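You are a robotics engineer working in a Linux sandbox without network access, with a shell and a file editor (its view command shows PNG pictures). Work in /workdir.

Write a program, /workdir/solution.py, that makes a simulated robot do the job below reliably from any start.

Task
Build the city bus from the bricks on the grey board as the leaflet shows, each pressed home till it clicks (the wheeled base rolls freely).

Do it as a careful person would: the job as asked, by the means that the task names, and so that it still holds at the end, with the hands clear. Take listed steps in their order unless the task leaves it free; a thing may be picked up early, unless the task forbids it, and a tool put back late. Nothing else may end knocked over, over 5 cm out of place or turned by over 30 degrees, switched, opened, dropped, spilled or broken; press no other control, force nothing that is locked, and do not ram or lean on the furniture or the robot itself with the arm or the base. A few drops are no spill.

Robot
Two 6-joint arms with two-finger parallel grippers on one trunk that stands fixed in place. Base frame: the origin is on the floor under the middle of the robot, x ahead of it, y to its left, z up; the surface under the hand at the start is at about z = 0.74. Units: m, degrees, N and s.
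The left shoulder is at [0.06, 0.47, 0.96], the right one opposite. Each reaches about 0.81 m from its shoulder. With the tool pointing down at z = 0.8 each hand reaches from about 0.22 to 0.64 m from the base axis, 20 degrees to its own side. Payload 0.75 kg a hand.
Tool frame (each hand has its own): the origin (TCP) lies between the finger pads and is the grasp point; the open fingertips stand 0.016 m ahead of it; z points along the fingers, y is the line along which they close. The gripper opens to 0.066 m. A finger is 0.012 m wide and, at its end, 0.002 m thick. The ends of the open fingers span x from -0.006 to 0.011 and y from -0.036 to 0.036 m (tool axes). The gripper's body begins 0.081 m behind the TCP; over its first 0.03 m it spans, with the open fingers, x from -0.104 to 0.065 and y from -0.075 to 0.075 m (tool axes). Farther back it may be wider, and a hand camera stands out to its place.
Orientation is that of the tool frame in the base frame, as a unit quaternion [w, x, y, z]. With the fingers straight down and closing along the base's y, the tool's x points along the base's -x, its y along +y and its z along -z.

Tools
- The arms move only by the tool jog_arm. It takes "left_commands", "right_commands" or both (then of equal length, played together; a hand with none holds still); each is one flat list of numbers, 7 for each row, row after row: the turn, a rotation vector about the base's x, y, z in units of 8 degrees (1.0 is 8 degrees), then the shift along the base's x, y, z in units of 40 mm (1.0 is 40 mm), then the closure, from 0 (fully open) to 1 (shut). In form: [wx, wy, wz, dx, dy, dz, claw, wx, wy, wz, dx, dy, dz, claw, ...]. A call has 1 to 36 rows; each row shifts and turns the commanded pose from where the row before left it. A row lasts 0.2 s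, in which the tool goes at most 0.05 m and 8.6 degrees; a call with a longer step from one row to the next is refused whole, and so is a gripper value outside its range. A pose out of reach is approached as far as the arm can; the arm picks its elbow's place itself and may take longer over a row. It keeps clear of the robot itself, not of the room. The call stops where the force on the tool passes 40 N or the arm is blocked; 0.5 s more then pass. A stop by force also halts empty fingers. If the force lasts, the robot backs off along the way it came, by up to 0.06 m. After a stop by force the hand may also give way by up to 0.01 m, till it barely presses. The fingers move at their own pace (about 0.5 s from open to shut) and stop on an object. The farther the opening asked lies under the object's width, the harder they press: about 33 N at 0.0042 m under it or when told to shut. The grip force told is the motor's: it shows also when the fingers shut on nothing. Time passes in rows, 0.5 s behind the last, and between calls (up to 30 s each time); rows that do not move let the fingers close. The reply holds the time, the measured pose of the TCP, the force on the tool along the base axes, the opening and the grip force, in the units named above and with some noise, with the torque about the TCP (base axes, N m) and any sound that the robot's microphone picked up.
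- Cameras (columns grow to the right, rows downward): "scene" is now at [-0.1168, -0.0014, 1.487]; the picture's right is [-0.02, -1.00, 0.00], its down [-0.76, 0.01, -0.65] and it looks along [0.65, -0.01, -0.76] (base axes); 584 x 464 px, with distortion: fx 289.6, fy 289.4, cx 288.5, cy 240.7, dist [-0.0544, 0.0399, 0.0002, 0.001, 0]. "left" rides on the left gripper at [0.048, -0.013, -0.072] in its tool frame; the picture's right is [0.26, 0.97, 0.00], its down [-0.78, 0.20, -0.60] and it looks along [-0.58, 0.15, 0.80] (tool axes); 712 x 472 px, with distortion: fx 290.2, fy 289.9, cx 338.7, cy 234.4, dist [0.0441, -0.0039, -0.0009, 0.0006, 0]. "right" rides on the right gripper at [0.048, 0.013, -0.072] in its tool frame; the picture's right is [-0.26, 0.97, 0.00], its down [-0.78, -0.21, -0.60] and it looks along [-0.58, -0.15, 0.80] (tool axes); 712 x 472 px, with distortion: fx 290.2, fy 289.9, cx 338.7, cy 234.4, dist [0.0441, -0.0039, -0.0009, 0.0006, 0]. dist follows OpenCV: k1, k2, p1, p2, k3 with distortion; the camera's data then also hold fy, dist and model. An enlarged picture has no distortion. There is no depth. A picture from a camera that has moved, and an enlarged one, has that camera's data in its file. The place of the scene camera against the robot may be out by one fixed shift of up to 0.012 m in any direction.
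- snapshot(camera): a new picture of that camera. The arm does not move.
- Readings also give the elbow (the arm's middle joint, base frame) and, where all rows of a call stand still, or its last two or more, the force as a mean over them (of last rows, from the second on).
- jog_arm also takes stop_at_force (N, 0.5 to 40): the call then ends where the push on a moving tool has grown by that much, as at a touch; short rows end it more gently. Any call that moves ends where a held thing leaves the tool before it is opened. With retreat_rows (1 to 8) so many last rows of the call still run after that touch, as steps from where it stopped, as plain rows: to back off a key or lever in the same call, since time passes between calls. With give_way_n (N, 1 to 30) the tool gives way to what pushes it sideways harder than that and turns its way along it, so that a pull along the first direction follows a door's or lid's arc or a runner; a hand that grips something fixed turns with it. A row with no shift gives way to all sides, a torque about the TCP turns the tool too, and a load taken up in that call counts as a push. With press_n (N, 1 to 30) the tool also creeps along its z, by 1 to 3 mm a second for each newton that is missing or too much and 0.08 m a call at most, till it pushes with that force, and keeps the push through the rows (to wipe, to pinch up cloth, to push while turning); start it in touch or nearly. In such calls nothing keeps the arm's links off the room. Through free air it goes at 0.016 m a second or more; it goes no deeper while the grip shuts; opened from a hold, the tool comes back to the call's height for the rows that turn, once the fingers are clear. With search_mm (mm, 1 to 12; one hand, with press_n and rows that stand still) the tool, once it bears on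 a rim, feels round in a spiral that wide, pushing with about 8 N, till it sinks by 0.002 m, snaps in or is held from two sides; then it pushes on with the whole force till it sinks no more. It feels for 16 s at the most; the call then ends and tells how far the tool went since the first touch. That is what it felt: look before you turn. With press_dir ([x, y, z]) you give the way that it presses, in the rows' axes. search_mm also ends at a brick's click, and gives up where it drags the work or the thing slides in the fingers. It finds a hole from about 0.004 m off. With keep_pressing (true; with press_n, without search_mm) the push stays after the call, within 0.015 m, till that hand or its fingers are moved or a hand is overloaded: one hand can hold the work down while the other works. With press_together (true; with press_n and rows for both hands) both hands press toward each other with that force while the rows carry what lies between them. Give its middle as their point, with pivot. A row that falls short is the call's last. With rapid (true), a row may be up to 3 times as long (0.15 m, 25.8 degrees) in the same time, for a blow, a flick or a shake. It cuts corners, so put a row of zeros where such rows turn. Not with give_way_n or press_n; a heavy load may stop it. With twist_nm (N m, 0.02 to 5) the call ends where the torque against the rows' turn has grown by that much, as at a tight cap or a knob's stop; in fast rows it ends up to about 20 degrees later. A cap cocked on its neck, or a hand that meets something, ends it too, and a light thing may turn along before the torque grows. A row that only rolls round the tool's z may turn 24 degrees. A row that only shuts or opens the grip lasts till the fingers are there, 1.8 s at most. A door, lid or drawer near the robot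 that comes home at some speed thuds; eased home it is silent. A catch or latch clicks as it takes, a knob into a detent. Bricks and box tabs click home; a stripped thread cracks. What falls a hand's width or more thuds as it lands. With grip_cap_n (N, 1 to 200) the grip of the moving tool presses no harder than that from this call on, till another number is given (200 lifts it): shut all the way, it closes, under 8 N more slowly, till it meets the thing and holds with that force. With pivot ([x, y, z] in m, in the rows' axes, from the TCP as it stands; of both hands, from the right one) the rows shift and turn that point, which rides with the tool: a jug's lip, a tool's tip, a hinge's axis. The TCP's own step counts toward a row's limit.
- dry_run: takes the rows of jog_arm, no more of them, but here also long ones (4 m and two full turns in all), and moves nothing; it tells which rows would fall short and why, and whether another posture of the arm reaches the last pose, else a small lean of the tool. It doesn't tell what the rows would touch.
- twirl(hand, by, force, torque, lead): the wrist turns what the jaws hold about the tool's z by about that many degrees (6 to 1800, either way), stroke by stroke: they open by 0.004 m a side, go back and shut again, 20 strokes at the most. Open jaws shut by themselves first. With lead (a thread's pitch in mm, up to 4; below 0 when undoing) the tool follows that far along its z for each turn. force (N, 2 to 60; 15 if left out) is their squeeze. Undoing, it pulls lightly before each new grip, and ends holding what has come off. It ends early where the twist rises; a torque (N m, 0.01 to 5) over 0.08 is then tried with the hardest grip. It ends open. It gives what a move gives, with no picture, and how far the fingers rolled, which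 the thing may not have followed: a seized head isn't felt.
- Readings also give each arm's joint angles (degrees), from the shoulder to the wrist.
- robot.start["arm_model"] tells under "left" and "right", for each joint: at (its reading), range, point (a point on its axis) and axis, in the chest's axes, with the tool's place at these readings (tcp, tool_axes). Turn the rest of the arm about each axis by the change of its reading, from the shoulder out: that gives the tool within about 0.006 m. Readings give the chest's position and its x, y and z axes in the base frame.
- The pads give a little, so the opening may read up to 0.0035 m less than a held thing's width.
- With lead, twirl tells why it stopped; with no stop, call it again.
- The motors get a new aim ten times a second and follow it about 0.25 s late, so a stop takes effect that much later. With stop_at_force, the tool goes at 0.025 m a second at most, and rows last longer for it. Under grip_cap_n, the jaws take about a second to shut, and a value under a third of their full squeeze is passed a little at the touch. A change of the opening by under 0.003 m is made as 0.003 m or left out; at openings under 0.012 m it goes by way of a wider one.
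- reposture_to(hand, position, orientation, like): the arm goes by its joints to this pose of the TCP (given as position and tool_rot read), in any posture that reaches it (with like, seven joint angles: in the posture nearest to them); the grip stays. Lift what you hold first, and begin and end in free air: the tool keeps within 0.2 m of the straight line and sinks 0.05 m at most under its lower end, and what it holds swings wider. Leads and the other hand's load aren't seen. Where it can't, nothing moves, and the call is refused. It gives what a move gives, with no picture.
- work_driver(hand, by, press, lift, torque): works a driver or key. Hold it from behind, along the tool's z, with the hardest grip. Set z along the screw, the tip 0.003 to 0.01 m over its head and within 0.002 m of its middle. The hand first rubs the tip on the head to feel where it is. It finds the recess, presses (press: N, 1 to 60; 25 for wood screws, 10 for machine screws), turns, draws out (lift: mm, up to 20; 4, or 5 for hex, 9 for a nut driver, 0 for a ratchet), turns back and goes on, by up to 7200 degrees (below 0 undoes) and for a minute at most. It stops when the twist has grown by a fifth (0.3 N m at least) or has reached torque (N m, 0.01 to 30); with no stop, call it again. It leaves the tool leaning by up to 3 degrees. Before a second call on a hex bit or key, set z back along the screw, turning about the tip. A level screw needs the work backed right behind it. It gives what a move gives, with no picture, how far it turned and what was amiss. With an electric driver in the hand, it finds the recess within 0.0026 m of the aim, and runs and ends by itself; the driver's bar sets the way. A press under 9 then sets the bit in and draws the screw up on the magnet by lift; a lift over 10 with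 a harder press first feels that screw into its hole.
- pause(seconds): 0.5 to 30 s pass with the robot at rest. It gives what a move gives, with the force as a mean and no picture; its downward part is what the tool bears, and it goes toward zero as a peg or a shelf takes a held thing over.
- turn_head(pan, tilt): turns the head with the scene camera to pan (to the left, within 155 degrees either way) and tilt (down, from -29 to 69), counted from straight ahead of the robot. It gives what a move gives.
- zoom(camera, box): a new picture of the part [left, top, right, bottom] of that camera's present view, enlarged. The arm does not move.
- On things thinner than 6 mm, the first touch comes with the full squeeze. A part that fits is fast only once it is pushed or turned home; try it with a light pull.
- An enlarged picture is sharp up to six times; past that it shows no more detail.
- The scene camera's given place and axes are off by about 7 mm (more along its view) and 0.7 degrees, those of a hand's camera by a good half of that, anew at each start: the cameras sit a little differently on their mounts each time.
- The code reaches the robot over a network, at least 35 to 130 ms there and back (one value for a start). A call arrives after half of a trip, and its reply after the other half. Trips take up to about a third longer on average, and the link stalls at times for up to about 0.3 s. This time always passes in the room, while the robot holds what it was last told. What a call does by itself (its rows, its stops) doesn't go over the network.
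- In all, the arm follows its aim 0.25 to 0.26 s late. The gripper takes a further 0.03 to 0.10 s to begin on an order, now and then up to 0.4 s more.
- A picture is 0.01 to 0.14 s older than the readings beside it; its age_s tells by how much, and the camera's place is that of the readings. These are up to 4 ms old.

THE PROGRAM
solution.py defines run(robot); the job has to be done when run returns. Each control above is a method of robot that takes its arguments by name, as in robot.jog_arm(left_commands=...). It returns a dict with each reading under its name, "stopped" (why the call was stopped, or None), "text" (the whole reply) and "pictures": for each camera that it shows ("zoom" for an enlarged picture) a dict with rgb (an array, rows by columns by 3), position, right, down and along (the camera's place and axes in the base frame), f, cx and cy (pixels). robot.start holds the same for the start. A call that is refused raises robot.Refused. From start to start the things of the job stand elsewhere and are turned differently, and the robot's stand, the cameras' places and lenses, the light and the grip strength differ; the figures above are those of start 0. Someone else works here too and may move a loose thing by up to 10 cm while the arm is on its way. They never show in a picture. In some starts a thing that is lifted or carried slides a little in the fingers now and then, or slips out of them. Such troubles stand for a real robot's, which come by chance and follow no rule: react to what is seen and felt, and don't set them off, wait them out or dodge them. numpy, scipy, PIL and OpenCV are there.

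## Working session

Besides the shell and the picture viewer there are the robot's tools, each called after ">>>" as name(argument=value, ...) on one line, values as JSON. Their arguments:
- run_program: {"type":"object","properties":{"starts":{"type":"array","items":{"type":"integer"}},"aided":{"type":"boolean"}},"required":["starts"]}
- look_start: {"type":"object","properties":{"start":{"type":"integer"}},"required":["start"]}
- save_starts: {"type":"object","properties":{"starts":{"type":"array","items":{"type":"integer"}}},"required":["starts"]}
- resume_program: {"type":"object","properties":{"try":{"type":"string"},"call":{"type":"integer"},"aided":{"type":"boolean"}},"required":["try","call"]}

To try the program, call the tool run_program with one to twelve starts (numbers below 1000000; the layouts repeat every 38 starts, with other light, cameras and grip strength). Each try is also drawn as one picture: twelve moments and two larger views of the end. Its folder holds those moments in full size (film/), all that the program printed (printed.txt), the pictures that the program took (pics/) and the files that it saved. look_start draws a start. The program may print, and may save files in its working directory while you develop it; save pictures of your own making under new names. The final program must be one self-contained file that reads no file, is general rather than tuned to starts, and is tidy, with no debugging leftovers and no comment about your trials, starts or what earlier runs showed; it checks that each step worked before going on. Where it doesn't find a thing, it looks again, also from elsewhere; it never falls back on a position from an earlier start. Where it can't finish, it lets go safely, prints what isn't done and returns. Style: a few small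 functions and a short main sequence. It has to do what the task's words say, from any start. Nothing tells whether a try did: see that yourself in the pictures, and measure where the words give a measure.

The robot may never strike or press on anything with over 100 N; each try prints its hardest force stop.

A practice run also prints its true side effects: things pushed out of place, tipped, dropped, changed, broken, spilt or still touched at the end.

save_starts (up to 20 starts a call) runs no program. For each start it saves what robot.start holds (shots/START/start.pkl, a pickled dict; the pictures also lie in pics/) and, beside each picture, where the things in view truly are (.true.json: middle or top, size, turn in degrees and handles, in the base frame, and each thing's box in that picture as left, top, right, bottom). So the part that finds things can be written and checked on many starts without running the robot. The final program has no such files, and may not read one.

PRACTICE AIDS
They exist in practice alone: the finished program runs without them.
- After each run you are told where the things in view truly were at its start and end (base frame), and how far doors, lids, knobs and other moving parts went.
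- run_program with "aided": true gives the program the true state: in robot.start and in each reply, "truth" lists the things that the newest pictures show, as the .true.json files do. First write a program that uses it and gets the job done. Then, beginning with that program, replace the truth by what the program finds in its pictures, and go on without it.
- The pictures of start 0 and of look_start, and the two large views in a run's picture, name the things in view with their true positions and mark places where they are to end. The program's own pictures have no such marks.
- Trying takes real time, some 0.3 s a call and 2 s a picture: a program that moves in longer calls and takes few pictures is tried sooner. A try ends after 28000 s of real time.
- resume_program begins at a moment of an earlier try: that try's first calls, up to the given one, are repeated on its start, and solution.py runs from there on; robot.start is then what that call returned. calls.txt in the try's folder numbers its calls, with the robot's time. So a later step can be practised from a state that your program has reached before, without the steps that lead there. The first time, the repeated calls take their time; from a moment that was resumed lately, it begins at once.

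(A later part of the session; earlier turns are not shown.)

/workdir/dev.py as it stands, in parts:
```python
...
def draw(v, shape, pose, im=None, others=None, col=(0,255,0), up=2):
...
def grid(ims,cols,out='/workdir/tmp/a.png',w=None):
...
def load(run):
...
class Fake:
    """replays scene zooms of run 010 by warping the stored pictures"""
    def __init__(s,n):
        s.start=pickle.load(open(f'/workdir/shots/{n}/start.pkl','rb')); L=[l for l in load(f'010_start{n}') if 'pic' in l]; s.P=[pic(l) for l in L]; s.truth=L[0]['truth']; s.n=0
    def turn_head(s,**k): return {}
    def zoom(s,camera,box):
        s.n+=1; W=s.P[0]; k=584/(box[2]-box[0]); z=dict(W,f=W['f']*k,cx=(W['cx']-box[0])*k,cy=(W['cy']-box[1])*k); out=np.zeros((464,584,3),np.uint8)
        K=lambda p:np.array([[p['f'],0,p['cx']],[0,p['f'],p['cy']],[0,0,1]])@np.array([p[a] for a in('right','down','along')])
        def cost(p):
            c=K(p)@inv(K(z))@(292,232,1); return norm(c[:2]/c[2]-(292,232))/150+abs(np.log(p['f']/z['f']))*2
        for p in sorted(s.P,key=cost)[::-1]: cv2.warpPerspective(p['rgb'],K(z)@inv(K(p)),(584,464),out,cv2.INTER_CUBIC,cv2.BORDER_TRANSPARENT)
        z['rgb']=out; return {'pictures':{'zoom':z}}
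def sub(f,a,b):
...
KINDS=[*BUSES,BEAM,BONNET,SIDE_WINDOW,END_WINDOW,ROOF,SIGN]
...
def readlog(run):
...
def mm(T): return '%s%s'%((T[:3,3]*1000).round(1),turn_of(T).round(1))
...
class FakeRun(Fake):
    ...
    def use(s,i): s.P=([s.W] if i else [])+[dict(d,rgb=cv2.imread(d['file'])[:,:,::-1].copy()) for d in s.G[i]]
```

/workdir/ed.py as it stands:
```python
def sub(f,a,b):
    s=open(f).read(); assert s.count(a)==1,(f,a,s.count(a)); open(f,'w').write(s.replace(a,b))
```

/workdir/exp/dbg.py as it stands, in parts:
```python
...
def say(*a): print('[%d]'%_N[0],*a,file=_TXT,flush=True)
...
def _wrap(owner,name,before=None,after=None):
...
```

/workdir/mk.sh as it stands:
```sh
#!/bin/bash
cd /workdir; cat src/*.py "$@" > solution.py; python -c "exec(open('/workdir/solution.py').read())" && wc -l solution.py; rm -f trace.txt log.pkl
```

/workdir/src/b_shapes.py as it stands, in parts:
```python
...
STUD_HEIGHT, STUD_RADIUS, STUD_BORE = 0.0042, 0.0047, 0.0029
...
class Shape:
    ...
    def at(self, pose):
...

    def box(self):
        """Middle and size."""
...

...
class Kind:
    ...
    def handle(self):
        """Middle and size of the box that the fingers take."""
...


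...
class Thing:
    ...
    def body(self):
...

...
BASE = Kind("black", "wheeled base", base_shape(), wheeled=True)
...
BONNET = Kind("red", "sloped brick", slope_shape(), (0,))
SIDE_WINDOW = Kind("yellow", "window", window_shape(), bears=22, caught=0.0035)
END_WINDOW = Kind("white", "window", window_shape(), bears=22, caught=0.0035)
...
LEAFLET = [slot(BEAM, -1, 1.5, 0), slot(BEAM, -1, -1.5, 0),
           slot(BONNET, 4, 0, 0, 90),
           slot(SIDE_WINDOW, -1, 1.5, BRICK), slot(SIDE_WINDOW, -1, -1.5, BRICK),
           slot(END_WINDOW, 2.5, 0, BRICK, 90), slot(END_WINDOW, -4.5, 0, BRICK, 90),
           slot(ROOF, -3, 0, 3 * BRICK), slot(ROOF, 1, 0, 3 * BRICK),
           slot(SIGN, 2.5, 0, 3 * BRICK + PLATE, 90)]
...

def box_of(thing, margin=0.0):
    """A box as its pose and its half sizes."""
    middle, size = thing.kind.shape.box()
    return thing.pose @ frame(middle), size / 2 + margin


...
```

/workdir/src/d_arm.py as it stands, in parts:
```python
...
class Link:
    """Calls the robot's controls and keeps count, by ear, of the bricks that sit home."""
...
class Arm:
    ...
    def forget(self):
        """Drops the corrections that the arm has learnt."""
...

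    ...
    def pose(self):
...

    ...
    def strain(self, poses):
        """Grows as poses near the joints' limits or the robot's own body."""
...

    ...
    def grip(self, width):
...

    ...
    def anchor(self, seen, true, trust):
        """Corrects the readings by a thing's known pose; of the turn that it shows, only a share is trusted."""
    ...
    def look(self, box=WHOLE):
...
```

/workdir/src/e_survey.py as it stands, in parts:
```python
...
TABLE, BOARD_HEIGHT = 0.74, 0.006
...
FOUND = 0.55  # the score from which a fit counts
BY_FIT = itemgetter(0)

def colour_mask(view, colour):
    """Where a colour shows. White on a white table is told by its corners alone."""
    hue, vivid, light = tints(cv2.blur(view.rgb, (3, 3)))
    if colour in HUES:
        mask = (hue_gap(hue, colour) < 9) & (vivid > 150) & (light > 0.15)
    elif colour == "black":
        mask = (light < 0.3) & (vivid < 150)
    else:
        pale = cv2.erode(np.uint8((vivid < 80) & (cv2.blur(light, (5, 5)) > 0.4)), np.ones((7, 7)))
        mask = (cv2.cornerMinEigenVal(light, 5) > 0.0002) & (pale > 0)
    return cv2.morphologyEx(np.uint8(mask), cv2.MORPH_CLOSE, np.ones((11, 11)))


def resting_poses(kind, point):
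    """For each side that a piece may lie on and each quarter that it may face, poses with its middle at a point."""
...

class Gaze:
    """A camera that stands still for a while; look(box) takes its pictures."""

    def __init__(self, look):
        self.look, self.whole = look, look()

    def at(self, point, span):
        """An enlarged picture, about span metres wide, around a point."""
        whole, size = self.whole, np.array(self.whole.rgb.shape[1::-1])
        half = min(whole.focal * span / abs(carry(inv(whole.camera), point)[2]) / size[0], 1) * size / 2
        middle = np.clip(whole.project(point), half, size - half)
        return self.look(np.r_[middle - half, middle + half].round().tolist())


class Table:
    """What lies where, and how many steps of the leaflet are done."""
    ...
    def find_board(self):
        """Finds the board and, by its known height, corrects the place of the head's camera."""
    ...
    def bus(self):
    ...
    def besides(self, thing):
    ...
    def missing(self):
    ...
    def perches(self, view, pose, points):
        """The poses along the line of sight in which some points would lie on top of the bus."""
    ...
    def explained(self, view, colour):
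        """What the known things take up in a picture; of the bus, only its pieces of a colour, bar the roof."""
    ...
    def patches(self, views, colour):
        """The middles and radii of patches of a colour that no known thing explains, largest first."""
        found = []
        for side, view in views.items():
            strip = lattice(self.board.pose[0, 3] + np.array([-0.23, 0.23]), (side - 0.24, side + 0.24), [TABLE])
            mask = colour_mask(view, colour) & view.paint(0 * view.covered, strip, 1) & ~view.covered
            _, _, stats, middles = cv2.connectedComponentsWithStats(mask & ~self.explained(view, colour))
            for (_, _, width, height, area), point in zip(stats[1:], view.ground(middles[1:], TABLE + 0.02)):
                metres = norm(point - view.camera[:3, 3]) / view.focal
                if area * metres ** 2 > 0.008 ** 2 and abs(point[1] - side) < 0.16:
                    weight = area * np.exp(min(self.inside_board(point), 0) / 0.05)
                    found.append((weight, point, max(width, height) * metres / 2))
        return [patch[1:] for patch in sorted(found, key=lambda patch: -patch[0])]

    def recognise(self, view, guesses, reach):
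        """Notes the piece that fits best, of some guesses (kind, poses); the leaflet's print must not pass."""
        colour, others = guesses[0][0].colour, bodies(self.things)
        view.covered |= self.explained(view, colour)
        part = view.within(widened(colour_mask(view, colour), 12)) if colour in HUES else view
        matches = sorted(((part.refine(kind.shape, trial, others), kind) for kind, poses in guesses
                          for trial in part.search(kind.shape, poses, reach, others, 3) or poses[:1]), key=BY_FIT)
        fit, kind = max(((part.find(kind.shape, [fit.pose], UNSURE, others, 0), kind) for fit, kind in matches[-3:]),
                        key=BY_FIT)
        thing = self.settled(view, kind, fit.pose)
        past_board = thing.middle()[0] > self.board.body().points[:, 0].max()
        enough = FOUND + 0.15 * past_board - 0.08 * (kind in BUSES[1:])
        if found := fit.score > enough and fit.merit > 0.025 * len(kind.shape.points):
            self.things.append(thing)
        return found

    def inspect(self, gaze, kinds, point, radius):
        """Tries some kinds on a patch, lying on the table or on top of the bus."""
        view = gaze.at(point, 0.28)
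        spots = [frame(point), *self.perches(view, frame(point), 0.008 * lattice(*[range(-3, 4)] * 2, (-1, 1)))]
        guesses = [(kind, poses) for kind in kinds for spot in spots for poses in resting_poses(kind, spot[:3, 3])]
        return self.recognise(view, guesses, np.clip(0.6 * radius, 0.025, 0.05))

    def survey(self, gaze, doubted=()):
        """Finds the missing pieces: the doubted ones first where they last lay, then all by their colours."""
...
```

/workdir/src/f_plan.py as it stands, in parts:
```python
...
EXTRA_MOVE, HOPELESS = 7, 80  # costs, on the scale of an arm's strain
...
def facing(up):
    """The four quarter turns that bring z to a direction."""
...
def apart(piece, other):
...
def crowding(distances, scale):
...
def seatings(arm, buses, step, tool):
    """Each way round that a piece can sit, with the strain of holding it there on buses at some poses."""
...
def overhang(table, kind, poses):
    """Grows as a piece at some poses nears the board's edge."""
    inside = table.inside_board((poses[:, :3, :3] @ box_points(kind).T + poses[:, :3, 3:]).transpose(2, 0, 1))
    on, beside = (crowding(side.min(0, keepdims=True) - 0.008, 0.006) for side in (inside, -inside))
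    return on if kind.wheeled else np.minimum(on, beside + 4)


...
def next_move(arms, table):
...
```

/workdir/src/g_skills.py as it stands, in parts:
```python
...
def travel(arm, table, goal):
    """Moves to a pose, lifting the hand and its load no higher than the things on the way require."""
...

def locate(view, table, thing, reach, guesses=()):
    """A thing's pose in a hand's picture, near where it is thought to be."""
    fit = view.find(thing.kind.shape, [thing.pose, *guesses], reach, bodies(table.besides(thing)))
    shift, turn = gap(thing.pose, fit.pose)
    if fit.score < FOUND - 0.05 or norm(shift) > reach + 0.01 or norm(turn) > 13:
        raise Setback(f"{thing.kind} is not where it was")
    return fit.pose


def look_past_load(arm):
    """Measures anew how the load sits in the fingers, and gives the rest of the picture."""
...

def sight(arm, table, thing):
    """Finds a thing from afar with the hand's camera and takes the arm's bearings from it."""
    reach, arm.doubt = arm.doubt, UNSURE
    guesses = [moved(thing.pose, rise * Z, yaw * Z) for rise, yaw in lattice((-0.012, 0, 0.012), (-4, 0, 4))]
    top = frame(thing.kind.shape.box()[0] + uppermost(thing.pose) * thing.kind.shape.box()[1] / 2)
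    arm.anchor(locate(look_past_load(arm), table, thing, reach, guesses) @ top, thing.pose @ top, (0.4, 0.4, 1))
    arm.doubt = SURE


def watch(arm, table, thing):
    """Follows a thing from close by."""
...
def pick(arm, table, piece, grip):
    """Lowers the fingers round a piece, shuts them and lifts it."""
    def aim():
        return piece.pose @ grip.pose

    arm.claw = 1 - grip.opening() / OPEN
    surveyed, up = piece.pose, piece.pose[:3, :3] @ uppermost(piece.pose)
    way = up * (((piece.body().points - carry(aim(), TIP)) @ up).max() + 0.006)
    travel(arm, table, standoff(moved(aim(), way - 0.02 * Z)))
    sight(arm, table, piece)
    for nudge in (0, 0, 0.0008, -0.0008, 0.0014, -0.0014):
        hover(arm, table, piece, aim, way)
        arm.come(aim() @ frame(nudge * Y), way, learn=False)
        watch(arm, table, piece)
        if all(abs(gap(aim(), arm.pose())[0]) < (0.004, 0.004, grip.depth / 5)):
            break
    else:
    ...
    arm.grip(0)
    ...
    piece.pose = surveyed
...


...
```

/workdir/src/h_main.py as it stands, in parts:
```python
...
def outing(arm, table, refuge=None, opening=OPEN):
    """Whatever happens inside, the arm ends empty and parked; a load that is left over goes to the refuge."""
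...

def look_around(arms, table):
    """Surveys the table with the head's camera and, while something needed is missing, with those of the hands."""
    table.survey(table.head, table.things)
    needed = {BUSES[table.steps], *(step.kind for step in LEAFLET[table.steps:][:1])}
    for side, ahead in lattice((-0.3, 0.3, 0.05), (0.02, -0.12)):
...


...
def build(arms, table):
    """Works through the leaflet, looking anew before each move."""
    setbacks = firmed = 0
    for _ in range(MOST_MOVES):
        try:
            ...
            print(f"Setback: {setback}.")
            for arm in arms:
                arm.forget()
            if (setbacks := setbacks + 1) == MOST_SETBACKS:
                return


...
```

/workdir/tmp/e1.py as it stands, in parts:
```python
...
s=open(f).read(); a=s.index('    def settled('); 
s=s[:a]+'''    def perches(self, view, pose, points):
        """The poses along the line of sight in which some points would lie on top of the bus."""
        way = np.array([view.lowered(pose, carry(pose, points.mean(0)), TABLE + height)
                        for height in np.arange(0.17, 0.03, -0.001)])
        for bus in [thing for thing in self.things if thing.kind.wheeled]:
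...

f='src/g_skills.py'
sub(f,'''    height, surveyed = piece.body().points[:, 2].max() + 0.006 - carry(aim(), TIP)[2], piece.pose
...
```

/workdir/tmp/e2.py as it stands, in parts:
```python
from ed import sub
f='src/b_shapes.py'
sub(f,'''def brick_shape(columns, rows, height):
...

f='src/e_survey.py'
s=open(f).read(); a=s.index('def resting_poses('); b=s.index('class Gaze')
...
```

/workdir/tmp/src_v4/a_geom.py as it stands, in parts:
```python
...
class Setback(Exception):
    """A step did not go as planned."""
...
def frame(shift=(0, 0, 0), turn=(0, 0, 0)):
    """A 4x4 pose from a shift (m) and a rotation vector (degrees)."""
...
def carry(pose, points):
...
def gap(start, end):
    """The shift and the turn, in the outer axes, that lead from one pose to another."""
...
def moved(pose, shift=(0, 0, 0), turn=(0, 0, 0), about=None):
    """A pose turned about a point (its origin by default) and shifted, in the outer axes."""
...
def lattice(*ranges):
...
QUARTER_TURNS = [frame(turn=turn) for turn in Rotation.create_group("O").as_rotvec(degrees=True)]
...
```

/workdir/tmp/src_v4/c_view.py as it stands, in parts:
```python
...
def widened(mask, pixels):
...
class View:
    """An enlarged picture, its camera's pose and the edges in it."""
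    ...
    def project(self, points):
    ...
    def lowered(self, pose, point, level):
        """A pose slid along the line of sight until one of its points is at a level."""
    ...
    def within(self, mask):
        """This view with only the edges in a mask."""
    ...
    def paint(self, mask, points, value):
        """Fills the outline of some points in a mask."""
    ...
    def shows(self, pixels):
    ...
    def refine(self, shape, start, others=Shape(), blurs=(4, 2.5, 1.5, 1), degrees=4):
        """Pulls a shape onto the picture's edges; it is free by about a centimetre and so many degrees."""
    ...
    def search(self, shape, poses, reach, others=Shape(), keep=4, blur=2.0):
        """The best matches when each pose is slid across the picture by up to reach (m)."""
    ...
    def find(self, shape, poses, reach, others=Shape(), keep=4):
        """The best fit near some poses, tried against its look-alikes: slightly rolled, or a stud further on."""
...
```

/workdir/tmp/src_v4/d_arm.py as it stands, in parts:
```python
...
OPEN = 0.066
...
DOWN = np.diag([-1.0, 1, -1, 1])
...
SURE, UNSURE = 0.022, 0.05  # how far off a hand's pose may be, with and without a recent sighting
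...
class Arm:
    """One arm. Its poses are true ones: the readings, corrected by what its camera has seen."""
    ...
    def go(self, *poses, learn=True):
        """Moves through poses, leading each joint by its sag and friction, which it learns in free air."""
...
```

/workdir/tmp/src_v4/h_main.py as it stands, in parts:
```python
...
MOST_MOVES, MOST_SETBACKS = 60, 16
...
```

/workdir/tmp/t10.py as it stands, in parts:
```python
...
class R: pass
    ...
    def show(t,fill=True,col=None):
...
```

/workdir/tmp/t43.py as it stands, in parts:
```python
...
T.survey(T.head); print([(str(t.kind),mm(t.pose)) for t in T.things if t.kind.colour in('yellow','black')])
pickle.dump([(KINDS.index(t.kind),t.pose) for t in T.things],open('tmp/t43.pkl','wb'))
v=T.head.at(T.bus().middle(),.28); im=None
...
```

View /workdir/tmp/a.png

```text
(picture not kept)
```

```bash
cd /workdir && cat > tmp/t44.py <<'E'
exec(open('dev.py').read())
things=[Thing(KINDS[k],p) for k,p in pickle.load(open('tmp/t43.pkl','rb'))]; bus=things[0]
def tumbled(kind,point,step):
    tilts=np.array([frame(turn=t) for t in lattice(*[np.arange(-45+step/2,45,step)]*3)])
    ways=[q for q in QUARTER_TURNS if all(tuple(q.round().ravel())>=tuple((q@frame(turn=t*Z)).round().ravel()) for t in kind.turns)]
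    return [list(frame(point)@tilts@q@frame(-kind.handle()[0])) for q in ways]
ims=[]
for n in map(int,sys.argv[3:]):
    d=json.load(open(f'runs/021_start23/pics/{n}_zoom.json')); d['rgb']=cv2.imread(f'runs/021_start23/pics/{n}_zoom.png')[:,:,::-1].copy()
    v=View({'pictures':{'zoom':d}})
    f=v.find(bus.kind.shape,[moved(bus.pose,r*Z,y*Z) for r,y in lattice((0,-.012,.012),(0,-4,4))],.05); v.camera=bus.pose@inv(f.pose)@v.camera
    T=Table(None); T.things=[bus]; v.covered|=T.explained(v,'yellow'); part=v.within(widened(colour_mask(v,'yellow'),12)); others=bus.body(); k=SIDE_WINDOW
    t=time.time(); pt=carry(bus.pose,(-.01,0,.06)); blur=float(sys.argv[2])
    M=sorted(part.refine(k.shape,tr,others) for poses in tumbled(k,pt,float(sys.argv[1])) for tr in part.search(k.shape,poses,.025,others,3,blur))
    F=[part.find(k.shape,[m.pose],UNSURE,others,0) for m in M[-3:]]; b=max(F)
    print(n,'bus %.2f'%f.score,'t%.0f'%(time.time()-t),[int(m.merit) for m in M[-8:]],'%.2f/%d'%(b.score,b.merit),mm(inv(bus.pose)@b.pose))
    im=draw(v,k.shape,b.pose,None,others); c=(2*v.project(pt)).astype(int); ims.append(im[max(0,c[1]-150):c[1]+150,c[0]-150:c[0]+150])
grid(ims,4)
E
python tmp/t44.py 22.5 2 397 430 418 & python tmp/t44.py 18 2 397 430 418; wait
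```

```text
397 bus 0.59 t9 [19, 25, 30, 47, 49, 50, 53, 55] 0.66/59 [-17.9 -24.6  62.1][-102.9   -3.1    1.5]
430 bus 0.56 t10 [30, 32, 34, 36, 37, 70, 85, 110] 0.76/110 [-18.4  11.6  44.8][55.3 -0.   0.1]
418 bus 0.44 t12 [14, 15, 15, 16, 24, 24, 36, 105] 0.70/106 [-19.6  11.5  43.7][   0.    82.  -160.1]
397 bus 0.59 t17 [51, 51, 54, 55, 56, 67, 90, 94] 0.76/117 [-19.3   9.8  43.1][  -0.8   78.3 -158.5]
430 bus 0.56 t17 [25, 32, 33, 34, 39, 39, 40, 84] 0.61/86 [-18.  -21.   70.7][-136.5    0.7    3.1]
418 bus 0.44 t19 [23, 26, 27, 29, 30, 31, 35, 46] 0.56/73 [-19.5 -20.   66. ][-125.6   -0.1   -0.3]
```

View /workdir/tmp/a.png

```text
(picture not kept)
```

```bash
cd /workdir && python - <<'E'
from ed import sub
e,f,g,h=('src/%s.py'%n for n in('e_survey','f_plan','g_skills','h_main'))
sub(e,'''class Gaze:
    """A camera that stands still for a while; look(box) takes its pictures."""

    def __init__(self, look):
        self.look, self.whole = look, look()
''','''def leaning_poses(kind, point):
    """Poses turned any way with a piece's middle at a point, in groups of similar ones."""
    tilts = np.array([frame(turn=turn) for turn in lattice(*[np.arange(-40.5, 45, 18)] * 3)])
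    return [list(frame(point) @ turn @ tilts @ frame(-kind.handle()[0])) for turn in QUARTER_TURNS]


def half_turns(kind, pose):
    """The poses that fill nearly the same room as a given one."""
    middle = carry(pose, kind.handle()[0] - STUD_HEIGHT / 2 * Z)
    return [moved(pose, turn=180 * axis, about=middle) for axis in pose[:3, :3].T if not kind.wheeled]


class Gaze:
    """A camera that stands still for a while; look(box) takes its pictures."""

    def __init__(self, look):
        self.look, self.whole = look, look()
''')
sub(e,'''            mask = colour_mask(view, colour) & view.paint(0 * view.covered, strip, 1) & ~view.covered
''','''            mask = colour_mask(view, colour, self.things) & view.paint(0 * view.covered, strip, 1) & ~view.covered
''')
sub(e,'''def colour_mask(view, colour):
    """Where a colour shows. White on a white table is told by its corners alone."""''','''def colour_mask(view, colour, things=()):
    """Where a colour shows. White stands out against some things, but on a white table by its corners alone."""''')
sub(e,'''        pale = cv2.erode(np.uint8((vivid < 80) & (cv2.blur(light, (5, 5)) > 0.4)), np.ones((7, 7)))
        mask = (cv2.cornerMinEigenVal(light, 5) > 0.0002) & (pale > 0)
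''','''        coloured, backed = (vivid >= 80) | (cv2.blur(light, (5, 5)) <= 0.4), 0 * view.covered
        for part in itertools.chain(*map(parts, things)):
            view.paint(backed, carry(part.pose, box_corners(*part.kind.handle())), 1)
        mask = (cv2.cornerMinEigenVal(light, 5) > 0.0002) & ~widened(coloured, 3) | ~widened(coloured | 1 - backed, 2)
''')
sub('src/b_shapes.py','''def box_of(thing''','''def box_corners(middle, size):
    return middle + size * lattice(*[(-0.5, 0.5)] * 3)


def box_of(thing''')
sub(e,'''        matches = sorted(((part.refine(kind.shape, trial, others), kind) for kind, poses in guesses
                          for trial in part.search(kind.shape, poses, reach, others, 3) or poses[:1]), key=BY_FIT)
''','''        matches = sorted(((part.refine(kind.shape, trial, others), kind) for kind, poses in guesses
                          for trial in part.search(kind.shape, poses, reach, others, 3) or poses[:1]), key=BY_FIT)
        matches += [(part.refine(kind.shape, trial, others), kind)
                    for fit, kind in matches[-6:] for trial in half_turns(kind, fit.pose)]
        matches.sort(key=BY_FIT)
''')
sub(e,'''        if found := fit.score > enough and fit.merit > 0.025 * len(kind.shape.points):
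''','''        rests = norm(gap(fit.pose, thing.pose)[0]) < 0.06
        if found := rests and fit.score > enough and fit.merit > 0.025 * len(kind.shape.points):
''')
sub(e,'''        """Tries some kinds on a patch, lying on the table or on top of the bus."""
        view = gaze.at(point, 0.28)
        spots = [frame(point), *self.perches(view, frame(point), 0.008 * lattice(*[range(-3, 4)] * 2, (-1, 1)))]
        guesses = [(kind, poses) for kind in kinds for spot in spots for poses in resting_poses(kind, spot[:3, 3])]
''','''        """Tries some kinds on a patch: lying on the table or the bus and, seen by a hand, also leaning on a thing."""
        spot, ways = frame(point), [resting_poses]
        if gaze is not self.head and any(norm((point - thing.middle())[:2]) < 0.12 for thing in self.things):
            view, ways = gaze.at(point, 0.45), [resting_poses, leaning_poses]
            spots = [view.lowered(spot, point, TABLE + height) for height in (0.025, 0.06, 0.095)]
        else:
            view = gaze.at(point, 0.28)
            spots = [spot, *self.perches(view, spot, 0.008 * lattice(*[range(-3, 4)] * 2, (-1, 1)))]
        guesses = [(kind, poses) for kind, spot, way in itertools.product(kinds, spots, ways)
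                   for poses in way(kind, spot[:3, 3])]
''')
sub(g,'''def locate(view, table, thing, reach, guesses=()):
    """A thing's pose in a hand's picture, near where it is thought to be."""''','''def locate(view, table, thing, reach, guesses=(), share=0.9):
    """A thing's pose in a hand's picture, near where it is thought to be; at least a share of it must show."""''')
sub(g,"if fit.score < FOUND - 0.05 or norm(shift)","if fit.score < share * FOUND or norm(shift)")
sub(g,"def sight(arm, table, thing):","def sight(arm, table, thing, share=0.9):")
sub(g,'''    arm.anchor(locate(look_past_load(arm), table, thing, reach, guesses) @ top, thing.pose @ top, (0.4, 0.4, 1))
''','''    seen = locate(look_past_load(arm), table, thing, reach, guesses, share)
    arm.anchor(seen @ top, thing.pose @ top, (0.4, 0.4, 1))
''')
sub(h,'''def look_around(arms, table):
    """Surveys the table with the head's camera and, while something needed is missing, with those of the hands."""
    table.survey(table.head, table.things)
''','''def look_into_bus(arm, table):
    """Looks down on the bus for what is missing or seems to lie on it, which the head sees only in part."""
    bus = table.bus()
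    fallen = [piece for piece in table.besides(bus) if apart(piece, bus) < 0]
    table.things = [thing for thing in table.things if thing not in fallen]
    for tool in sorted(bus.pose @ facing(Z) @ frame((-0.04, 0, 0.22)) @ DOWN, key=arm.strain)[:2]:
        if table.missing() and arm.strain(tool) < HOPELESS:
            with suppress(Setback), outing(arm, table):
                arm.claw = 0
                travel(arm, table, tool)
                sight(arm, table, bus, share=0.6)
                table.survey(Gaze(arm.look))
    table.things += [piece for piece in fallen if piece.kind in table.missing()]


def look_around(arms, table):
    """Surveys the table with the head's camera and, while something needed is missing, with those of the hands."""
    table.survey(table.head, table.things)
    with suppress(Setback):
        look_into_bus(arms[0], table)
''')
sub(h,'''            for arm in arms:
                arm.forget()
            if (setbacks := setbacks + 1) == MOST_SETBACKS:
                return
''','''            setbacks.append(turn)
            if len(setbacks) == MOST_SETBACKS:
                return
            if turn - 1 in setbacks:
                for arm in arms:
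                    arm.forget()
''')
sub(h,'''    setbacks = firmed = 0
    for _ in range(MOST_MOVES):''','''    setbacks, firmed = [], 0
    for turn in range(MOST_MOVES):''')
E
cat > tmp/t45.py <<'E'
exec(open('dev.py').read())
for r in sorted(glob.glob('runs/020_*')+glob.glob('runs/019_start[49]')+glob.glob('runs/019_start1[45]')+glob.glob('runs/018_start1[29]')):
    V=readlog(r.split('/')[1]); P={}
    for n,v in V.items():
        if v['camera'][2,3]>1.4:
            for f in v['fits']:
                if f['kind']<=10 and f['score']>.5: P[f['kind']]=f['pose']
    print(r[5:],[int(1000*(inv(P[0])@P[k])[0,3]) for k in sorted(P)],'side',int(1000*(inv(P[0])@P[max(P)])[1,3]))
E
python tmp/t45.py
```

```text
018_start12 [0, 0, -1, 1, 0, 0, 0, 0, 0, -1, -3] side 0
018_start19 [0, -3, -2, -2, -5, -3, -5, -6, -12, -9, -9] side 0
019_start14 [0, 4, 2, -8, -8, -8, -10, -8, -8, -14, -15] side 0
019_start15 [0, 0, -7, -7, -5, -7, 0, 0, -3, -12, -17] side 5
019_start4 [0, 0, -1, 4, 4, 3, 4, 2, 0, -2, -5] side 0
019_start9 [0, 2, 1, -1, -4, -7, -7, -7, -8, -1, 1] side 4
020_start1 [0, -3, 2, 3, 6, 7, 2, 0, 8, 13, 12] side 3
020_start13 [0, 0, 1, 0, -1, 0, -6, -6, -8, -7, -4] side -1
020_start16 [0, -1, 0, -5, -5, -8, -7, -4, -1, -1, -3] side 1
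020_start17 [0, 0, 5, 6, 7, 6, 9, 9, 6, 8, 7] side 0
020_start3 [0, 0, 0, 1, 1, 0, 0, -1, -3, -6, -10] side 0
020_start5 [0, -2, -1, -8, -10, -10, -7, -5, -7, -7, -5] side 0
020_start7 [0, -1, -1, -1, 1, 0, 0, 0, 0, -1, -2] side 0
```

```bash
cd /workdir && python - <<'E'
from ed import sub
e,f,g,h=('src/%s.py'%n for n in('e_survey','f_plan','g_skills','h_main'))
sub(f,'''    on, beside = (crowding(side.min(0, keepdims=True) - 0.008, 0.006) for side in (inside, -inside))
''','''    margin = 0.02 * (kind is BASE) if kind.wheeled else 0.008
    on, beside = (crowding(side.min(0, keepdims=True) - margin, 0.006) for side in (inside, -inside))
''')
sub(f,'''nears the board's edge."""''','''nears the board's edge; the bare base needs room to roll."""''')
sub(g,'''        watch(arm, table, piece)
        if all(''','''        with suppress(Setback):
            watch(arm, table, piece)
        if all(''')
E
cat > exp/drop2.py <<'E'


# deliberate drops over the bus, at every other step
_attach=attach; _DONE=set()
def attach(arm,table,grip):
    seed=int(abs(table.link.start['left_position'][1])*1e4); rng=np.random.default_rng(seed+table.steps)
    if (table.steps+seed)%2 or table.steps in _DONE: return _attach(arm,table,grip)
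    _DONE.add(table.steps); d=rng.uniform((-.04,-.012,.02),(.04,.012,.05))
    bus,step=table.bus(),LEAFLET[table.steps]
    if step.kind is BONNET: d[2]=max(d[2],.035)
    if step.kind is END_WINDOW: d[2]=.055
    _,seat=min(seatings(arm,bus.pose,step,inv(arm.load.pose)),key=lambda s:s[0])
    travel(arm,table,moved(bus.pose@seat@inv(arm.load.pose),.055*Z)); sight(arm,table,bus)
    arm.go(moved(bus.pose@seat@inv(arm.load.pose),bus.pose[:3,:3]@d))
    arm.grip(min(OPEN,grip.width+.004)); arm.go(moved(arm.pose(),.03*Z)); arm.grip(0)
    raise Setback('DROP%d'%table.steps)
def _seen(r,a,t):
    for p in t.besides(t.bus()):
        if apart(p,t.bus())<0.01: say('ONBUS',p.kind,mm(inv(t.bus().pose)@p.pose))
_wrap(None,'look_into_bus',after=_seen)
E
python - <<'E'
import pickle
for s in range(26): print(s,int(abs(pickle.load(open(f'/workdir/shots/{s}/start.pkl','rb'))['left_position'][1])*1e4)%2,end=' | ')
E
cat > tmp/t46.py <<'E'
# hand survey offline from one whole picture
exec(open('dev.py').read())
R=FakeRun('021_start23'); T=Table(Link(R)); T.find_board(); R.use(10); T.steps=4; T.survey(T.head); print([str(k) for k in T.missing()]); bus=T.bus()
n=430; d=json.load(open(f'runs/021_start23/pics/{n}_zoom.json')); d['rgb']=cv2.imread(f'runs/021_start23/pics/{n}_zoom.png')[:,:,::-1].copy()
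v=View({'pictures':{'zoom':d}}); f=v.find(bus.kind.shape,[moved(bus.pose,r*Z,y*Z) for r,y in lattice((0,-.012,.012),(0,-4,4))],.05); cam=bus.pose@inv(f.pose)@v.camera
def look(box=(0,0,712,472)):
    k=712/(box[2]-box[0]); z=dict(d,f=d['f']*k,cx=(d['cx']-box[0])*k,cy=(d['cy']-box[1])*k); z['rgb']=cv2.warpAffine(d['rgb'],np.array([[k,0,-k*box[0]],[0,k,-k*box[1]]]),(712,472)); return View({'pictures':{'zoom':z}},cam)
t=time.time(); T.survey(Gaze(look)); print(time.time()-t,[(str(p.kind),mm(inv(bus.pose)@p.pose)) for p in T.things if p.kind is SIDE_WINDOW])
arms=[Arm(T.link,h) for h in('right','left')]; m=next_move(arms,T); print(m.arm.side,m.piece.kind,m.cost,m.grip.width,m.grip.bother,mm(m.piece.pose@m.grip.pose),mm(m.place))
print(colour_mask(look(),'white',T.things).sum(),colour_mask(look(),'white').sum())
E
python tmp/t46.py && ./mk.sh exp/dbg.py exp/drop2.py
```

```text
0 0 | 1 1 | 2 1 | 3 0 | 4 0 | 5 1 | 6 0 | 7 1 | 8 1 | 9 0 | 10 0 | 11 0 | 12 1 | 13 1 | 14 0 | 15 0 | 16 0 | 17 1 | 18 0 | 19 1 | 20 1 | 21 1 | 22 1 | 23 0 | 24 0 | 25 1 | []
0.1261134147644043 [('the yellow window', '[15.1 53.4 90.4][   0.6   80.1 -154.1]')]
right the yellow window 38.39116814012509 0.0426 0.5 [ 530.6 -312.6  856.8][ 90.4 134.4  53.2] [439.7 -97.2 753.8][  -1.2 -126.7  126.7]
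10976 3289
1602 solution.py
```

```bash
cd /workdir && sed -i 's/^t=time.time(); T.survey/T.things=[p for p in T.things if p is bus or apart(p,bus)>0]; t=time.time(); T.survey/' tmp/t46.py && python tmp/t46.py
```

```text
[]
87.28422427177429 [('the yellow window', '[-18.5  11.6  44.5][  0.3 -83.2 159.6]')]
right the yellow window 46.683463421034645 0.06360000000000002 1.5 [ 586.8 -326.3  816.7][-22.2 173.7   0.7] [ 435.  -337.2  753.8][  -1.2 -126.7  126.7]
3887 3289
```

```bash
cd /workdir && ./mk.sh exp/dbg.py exp/drop2.py && ls runs | tail -2
```

```text
1602 solution.py
021_start24
021_start25
```

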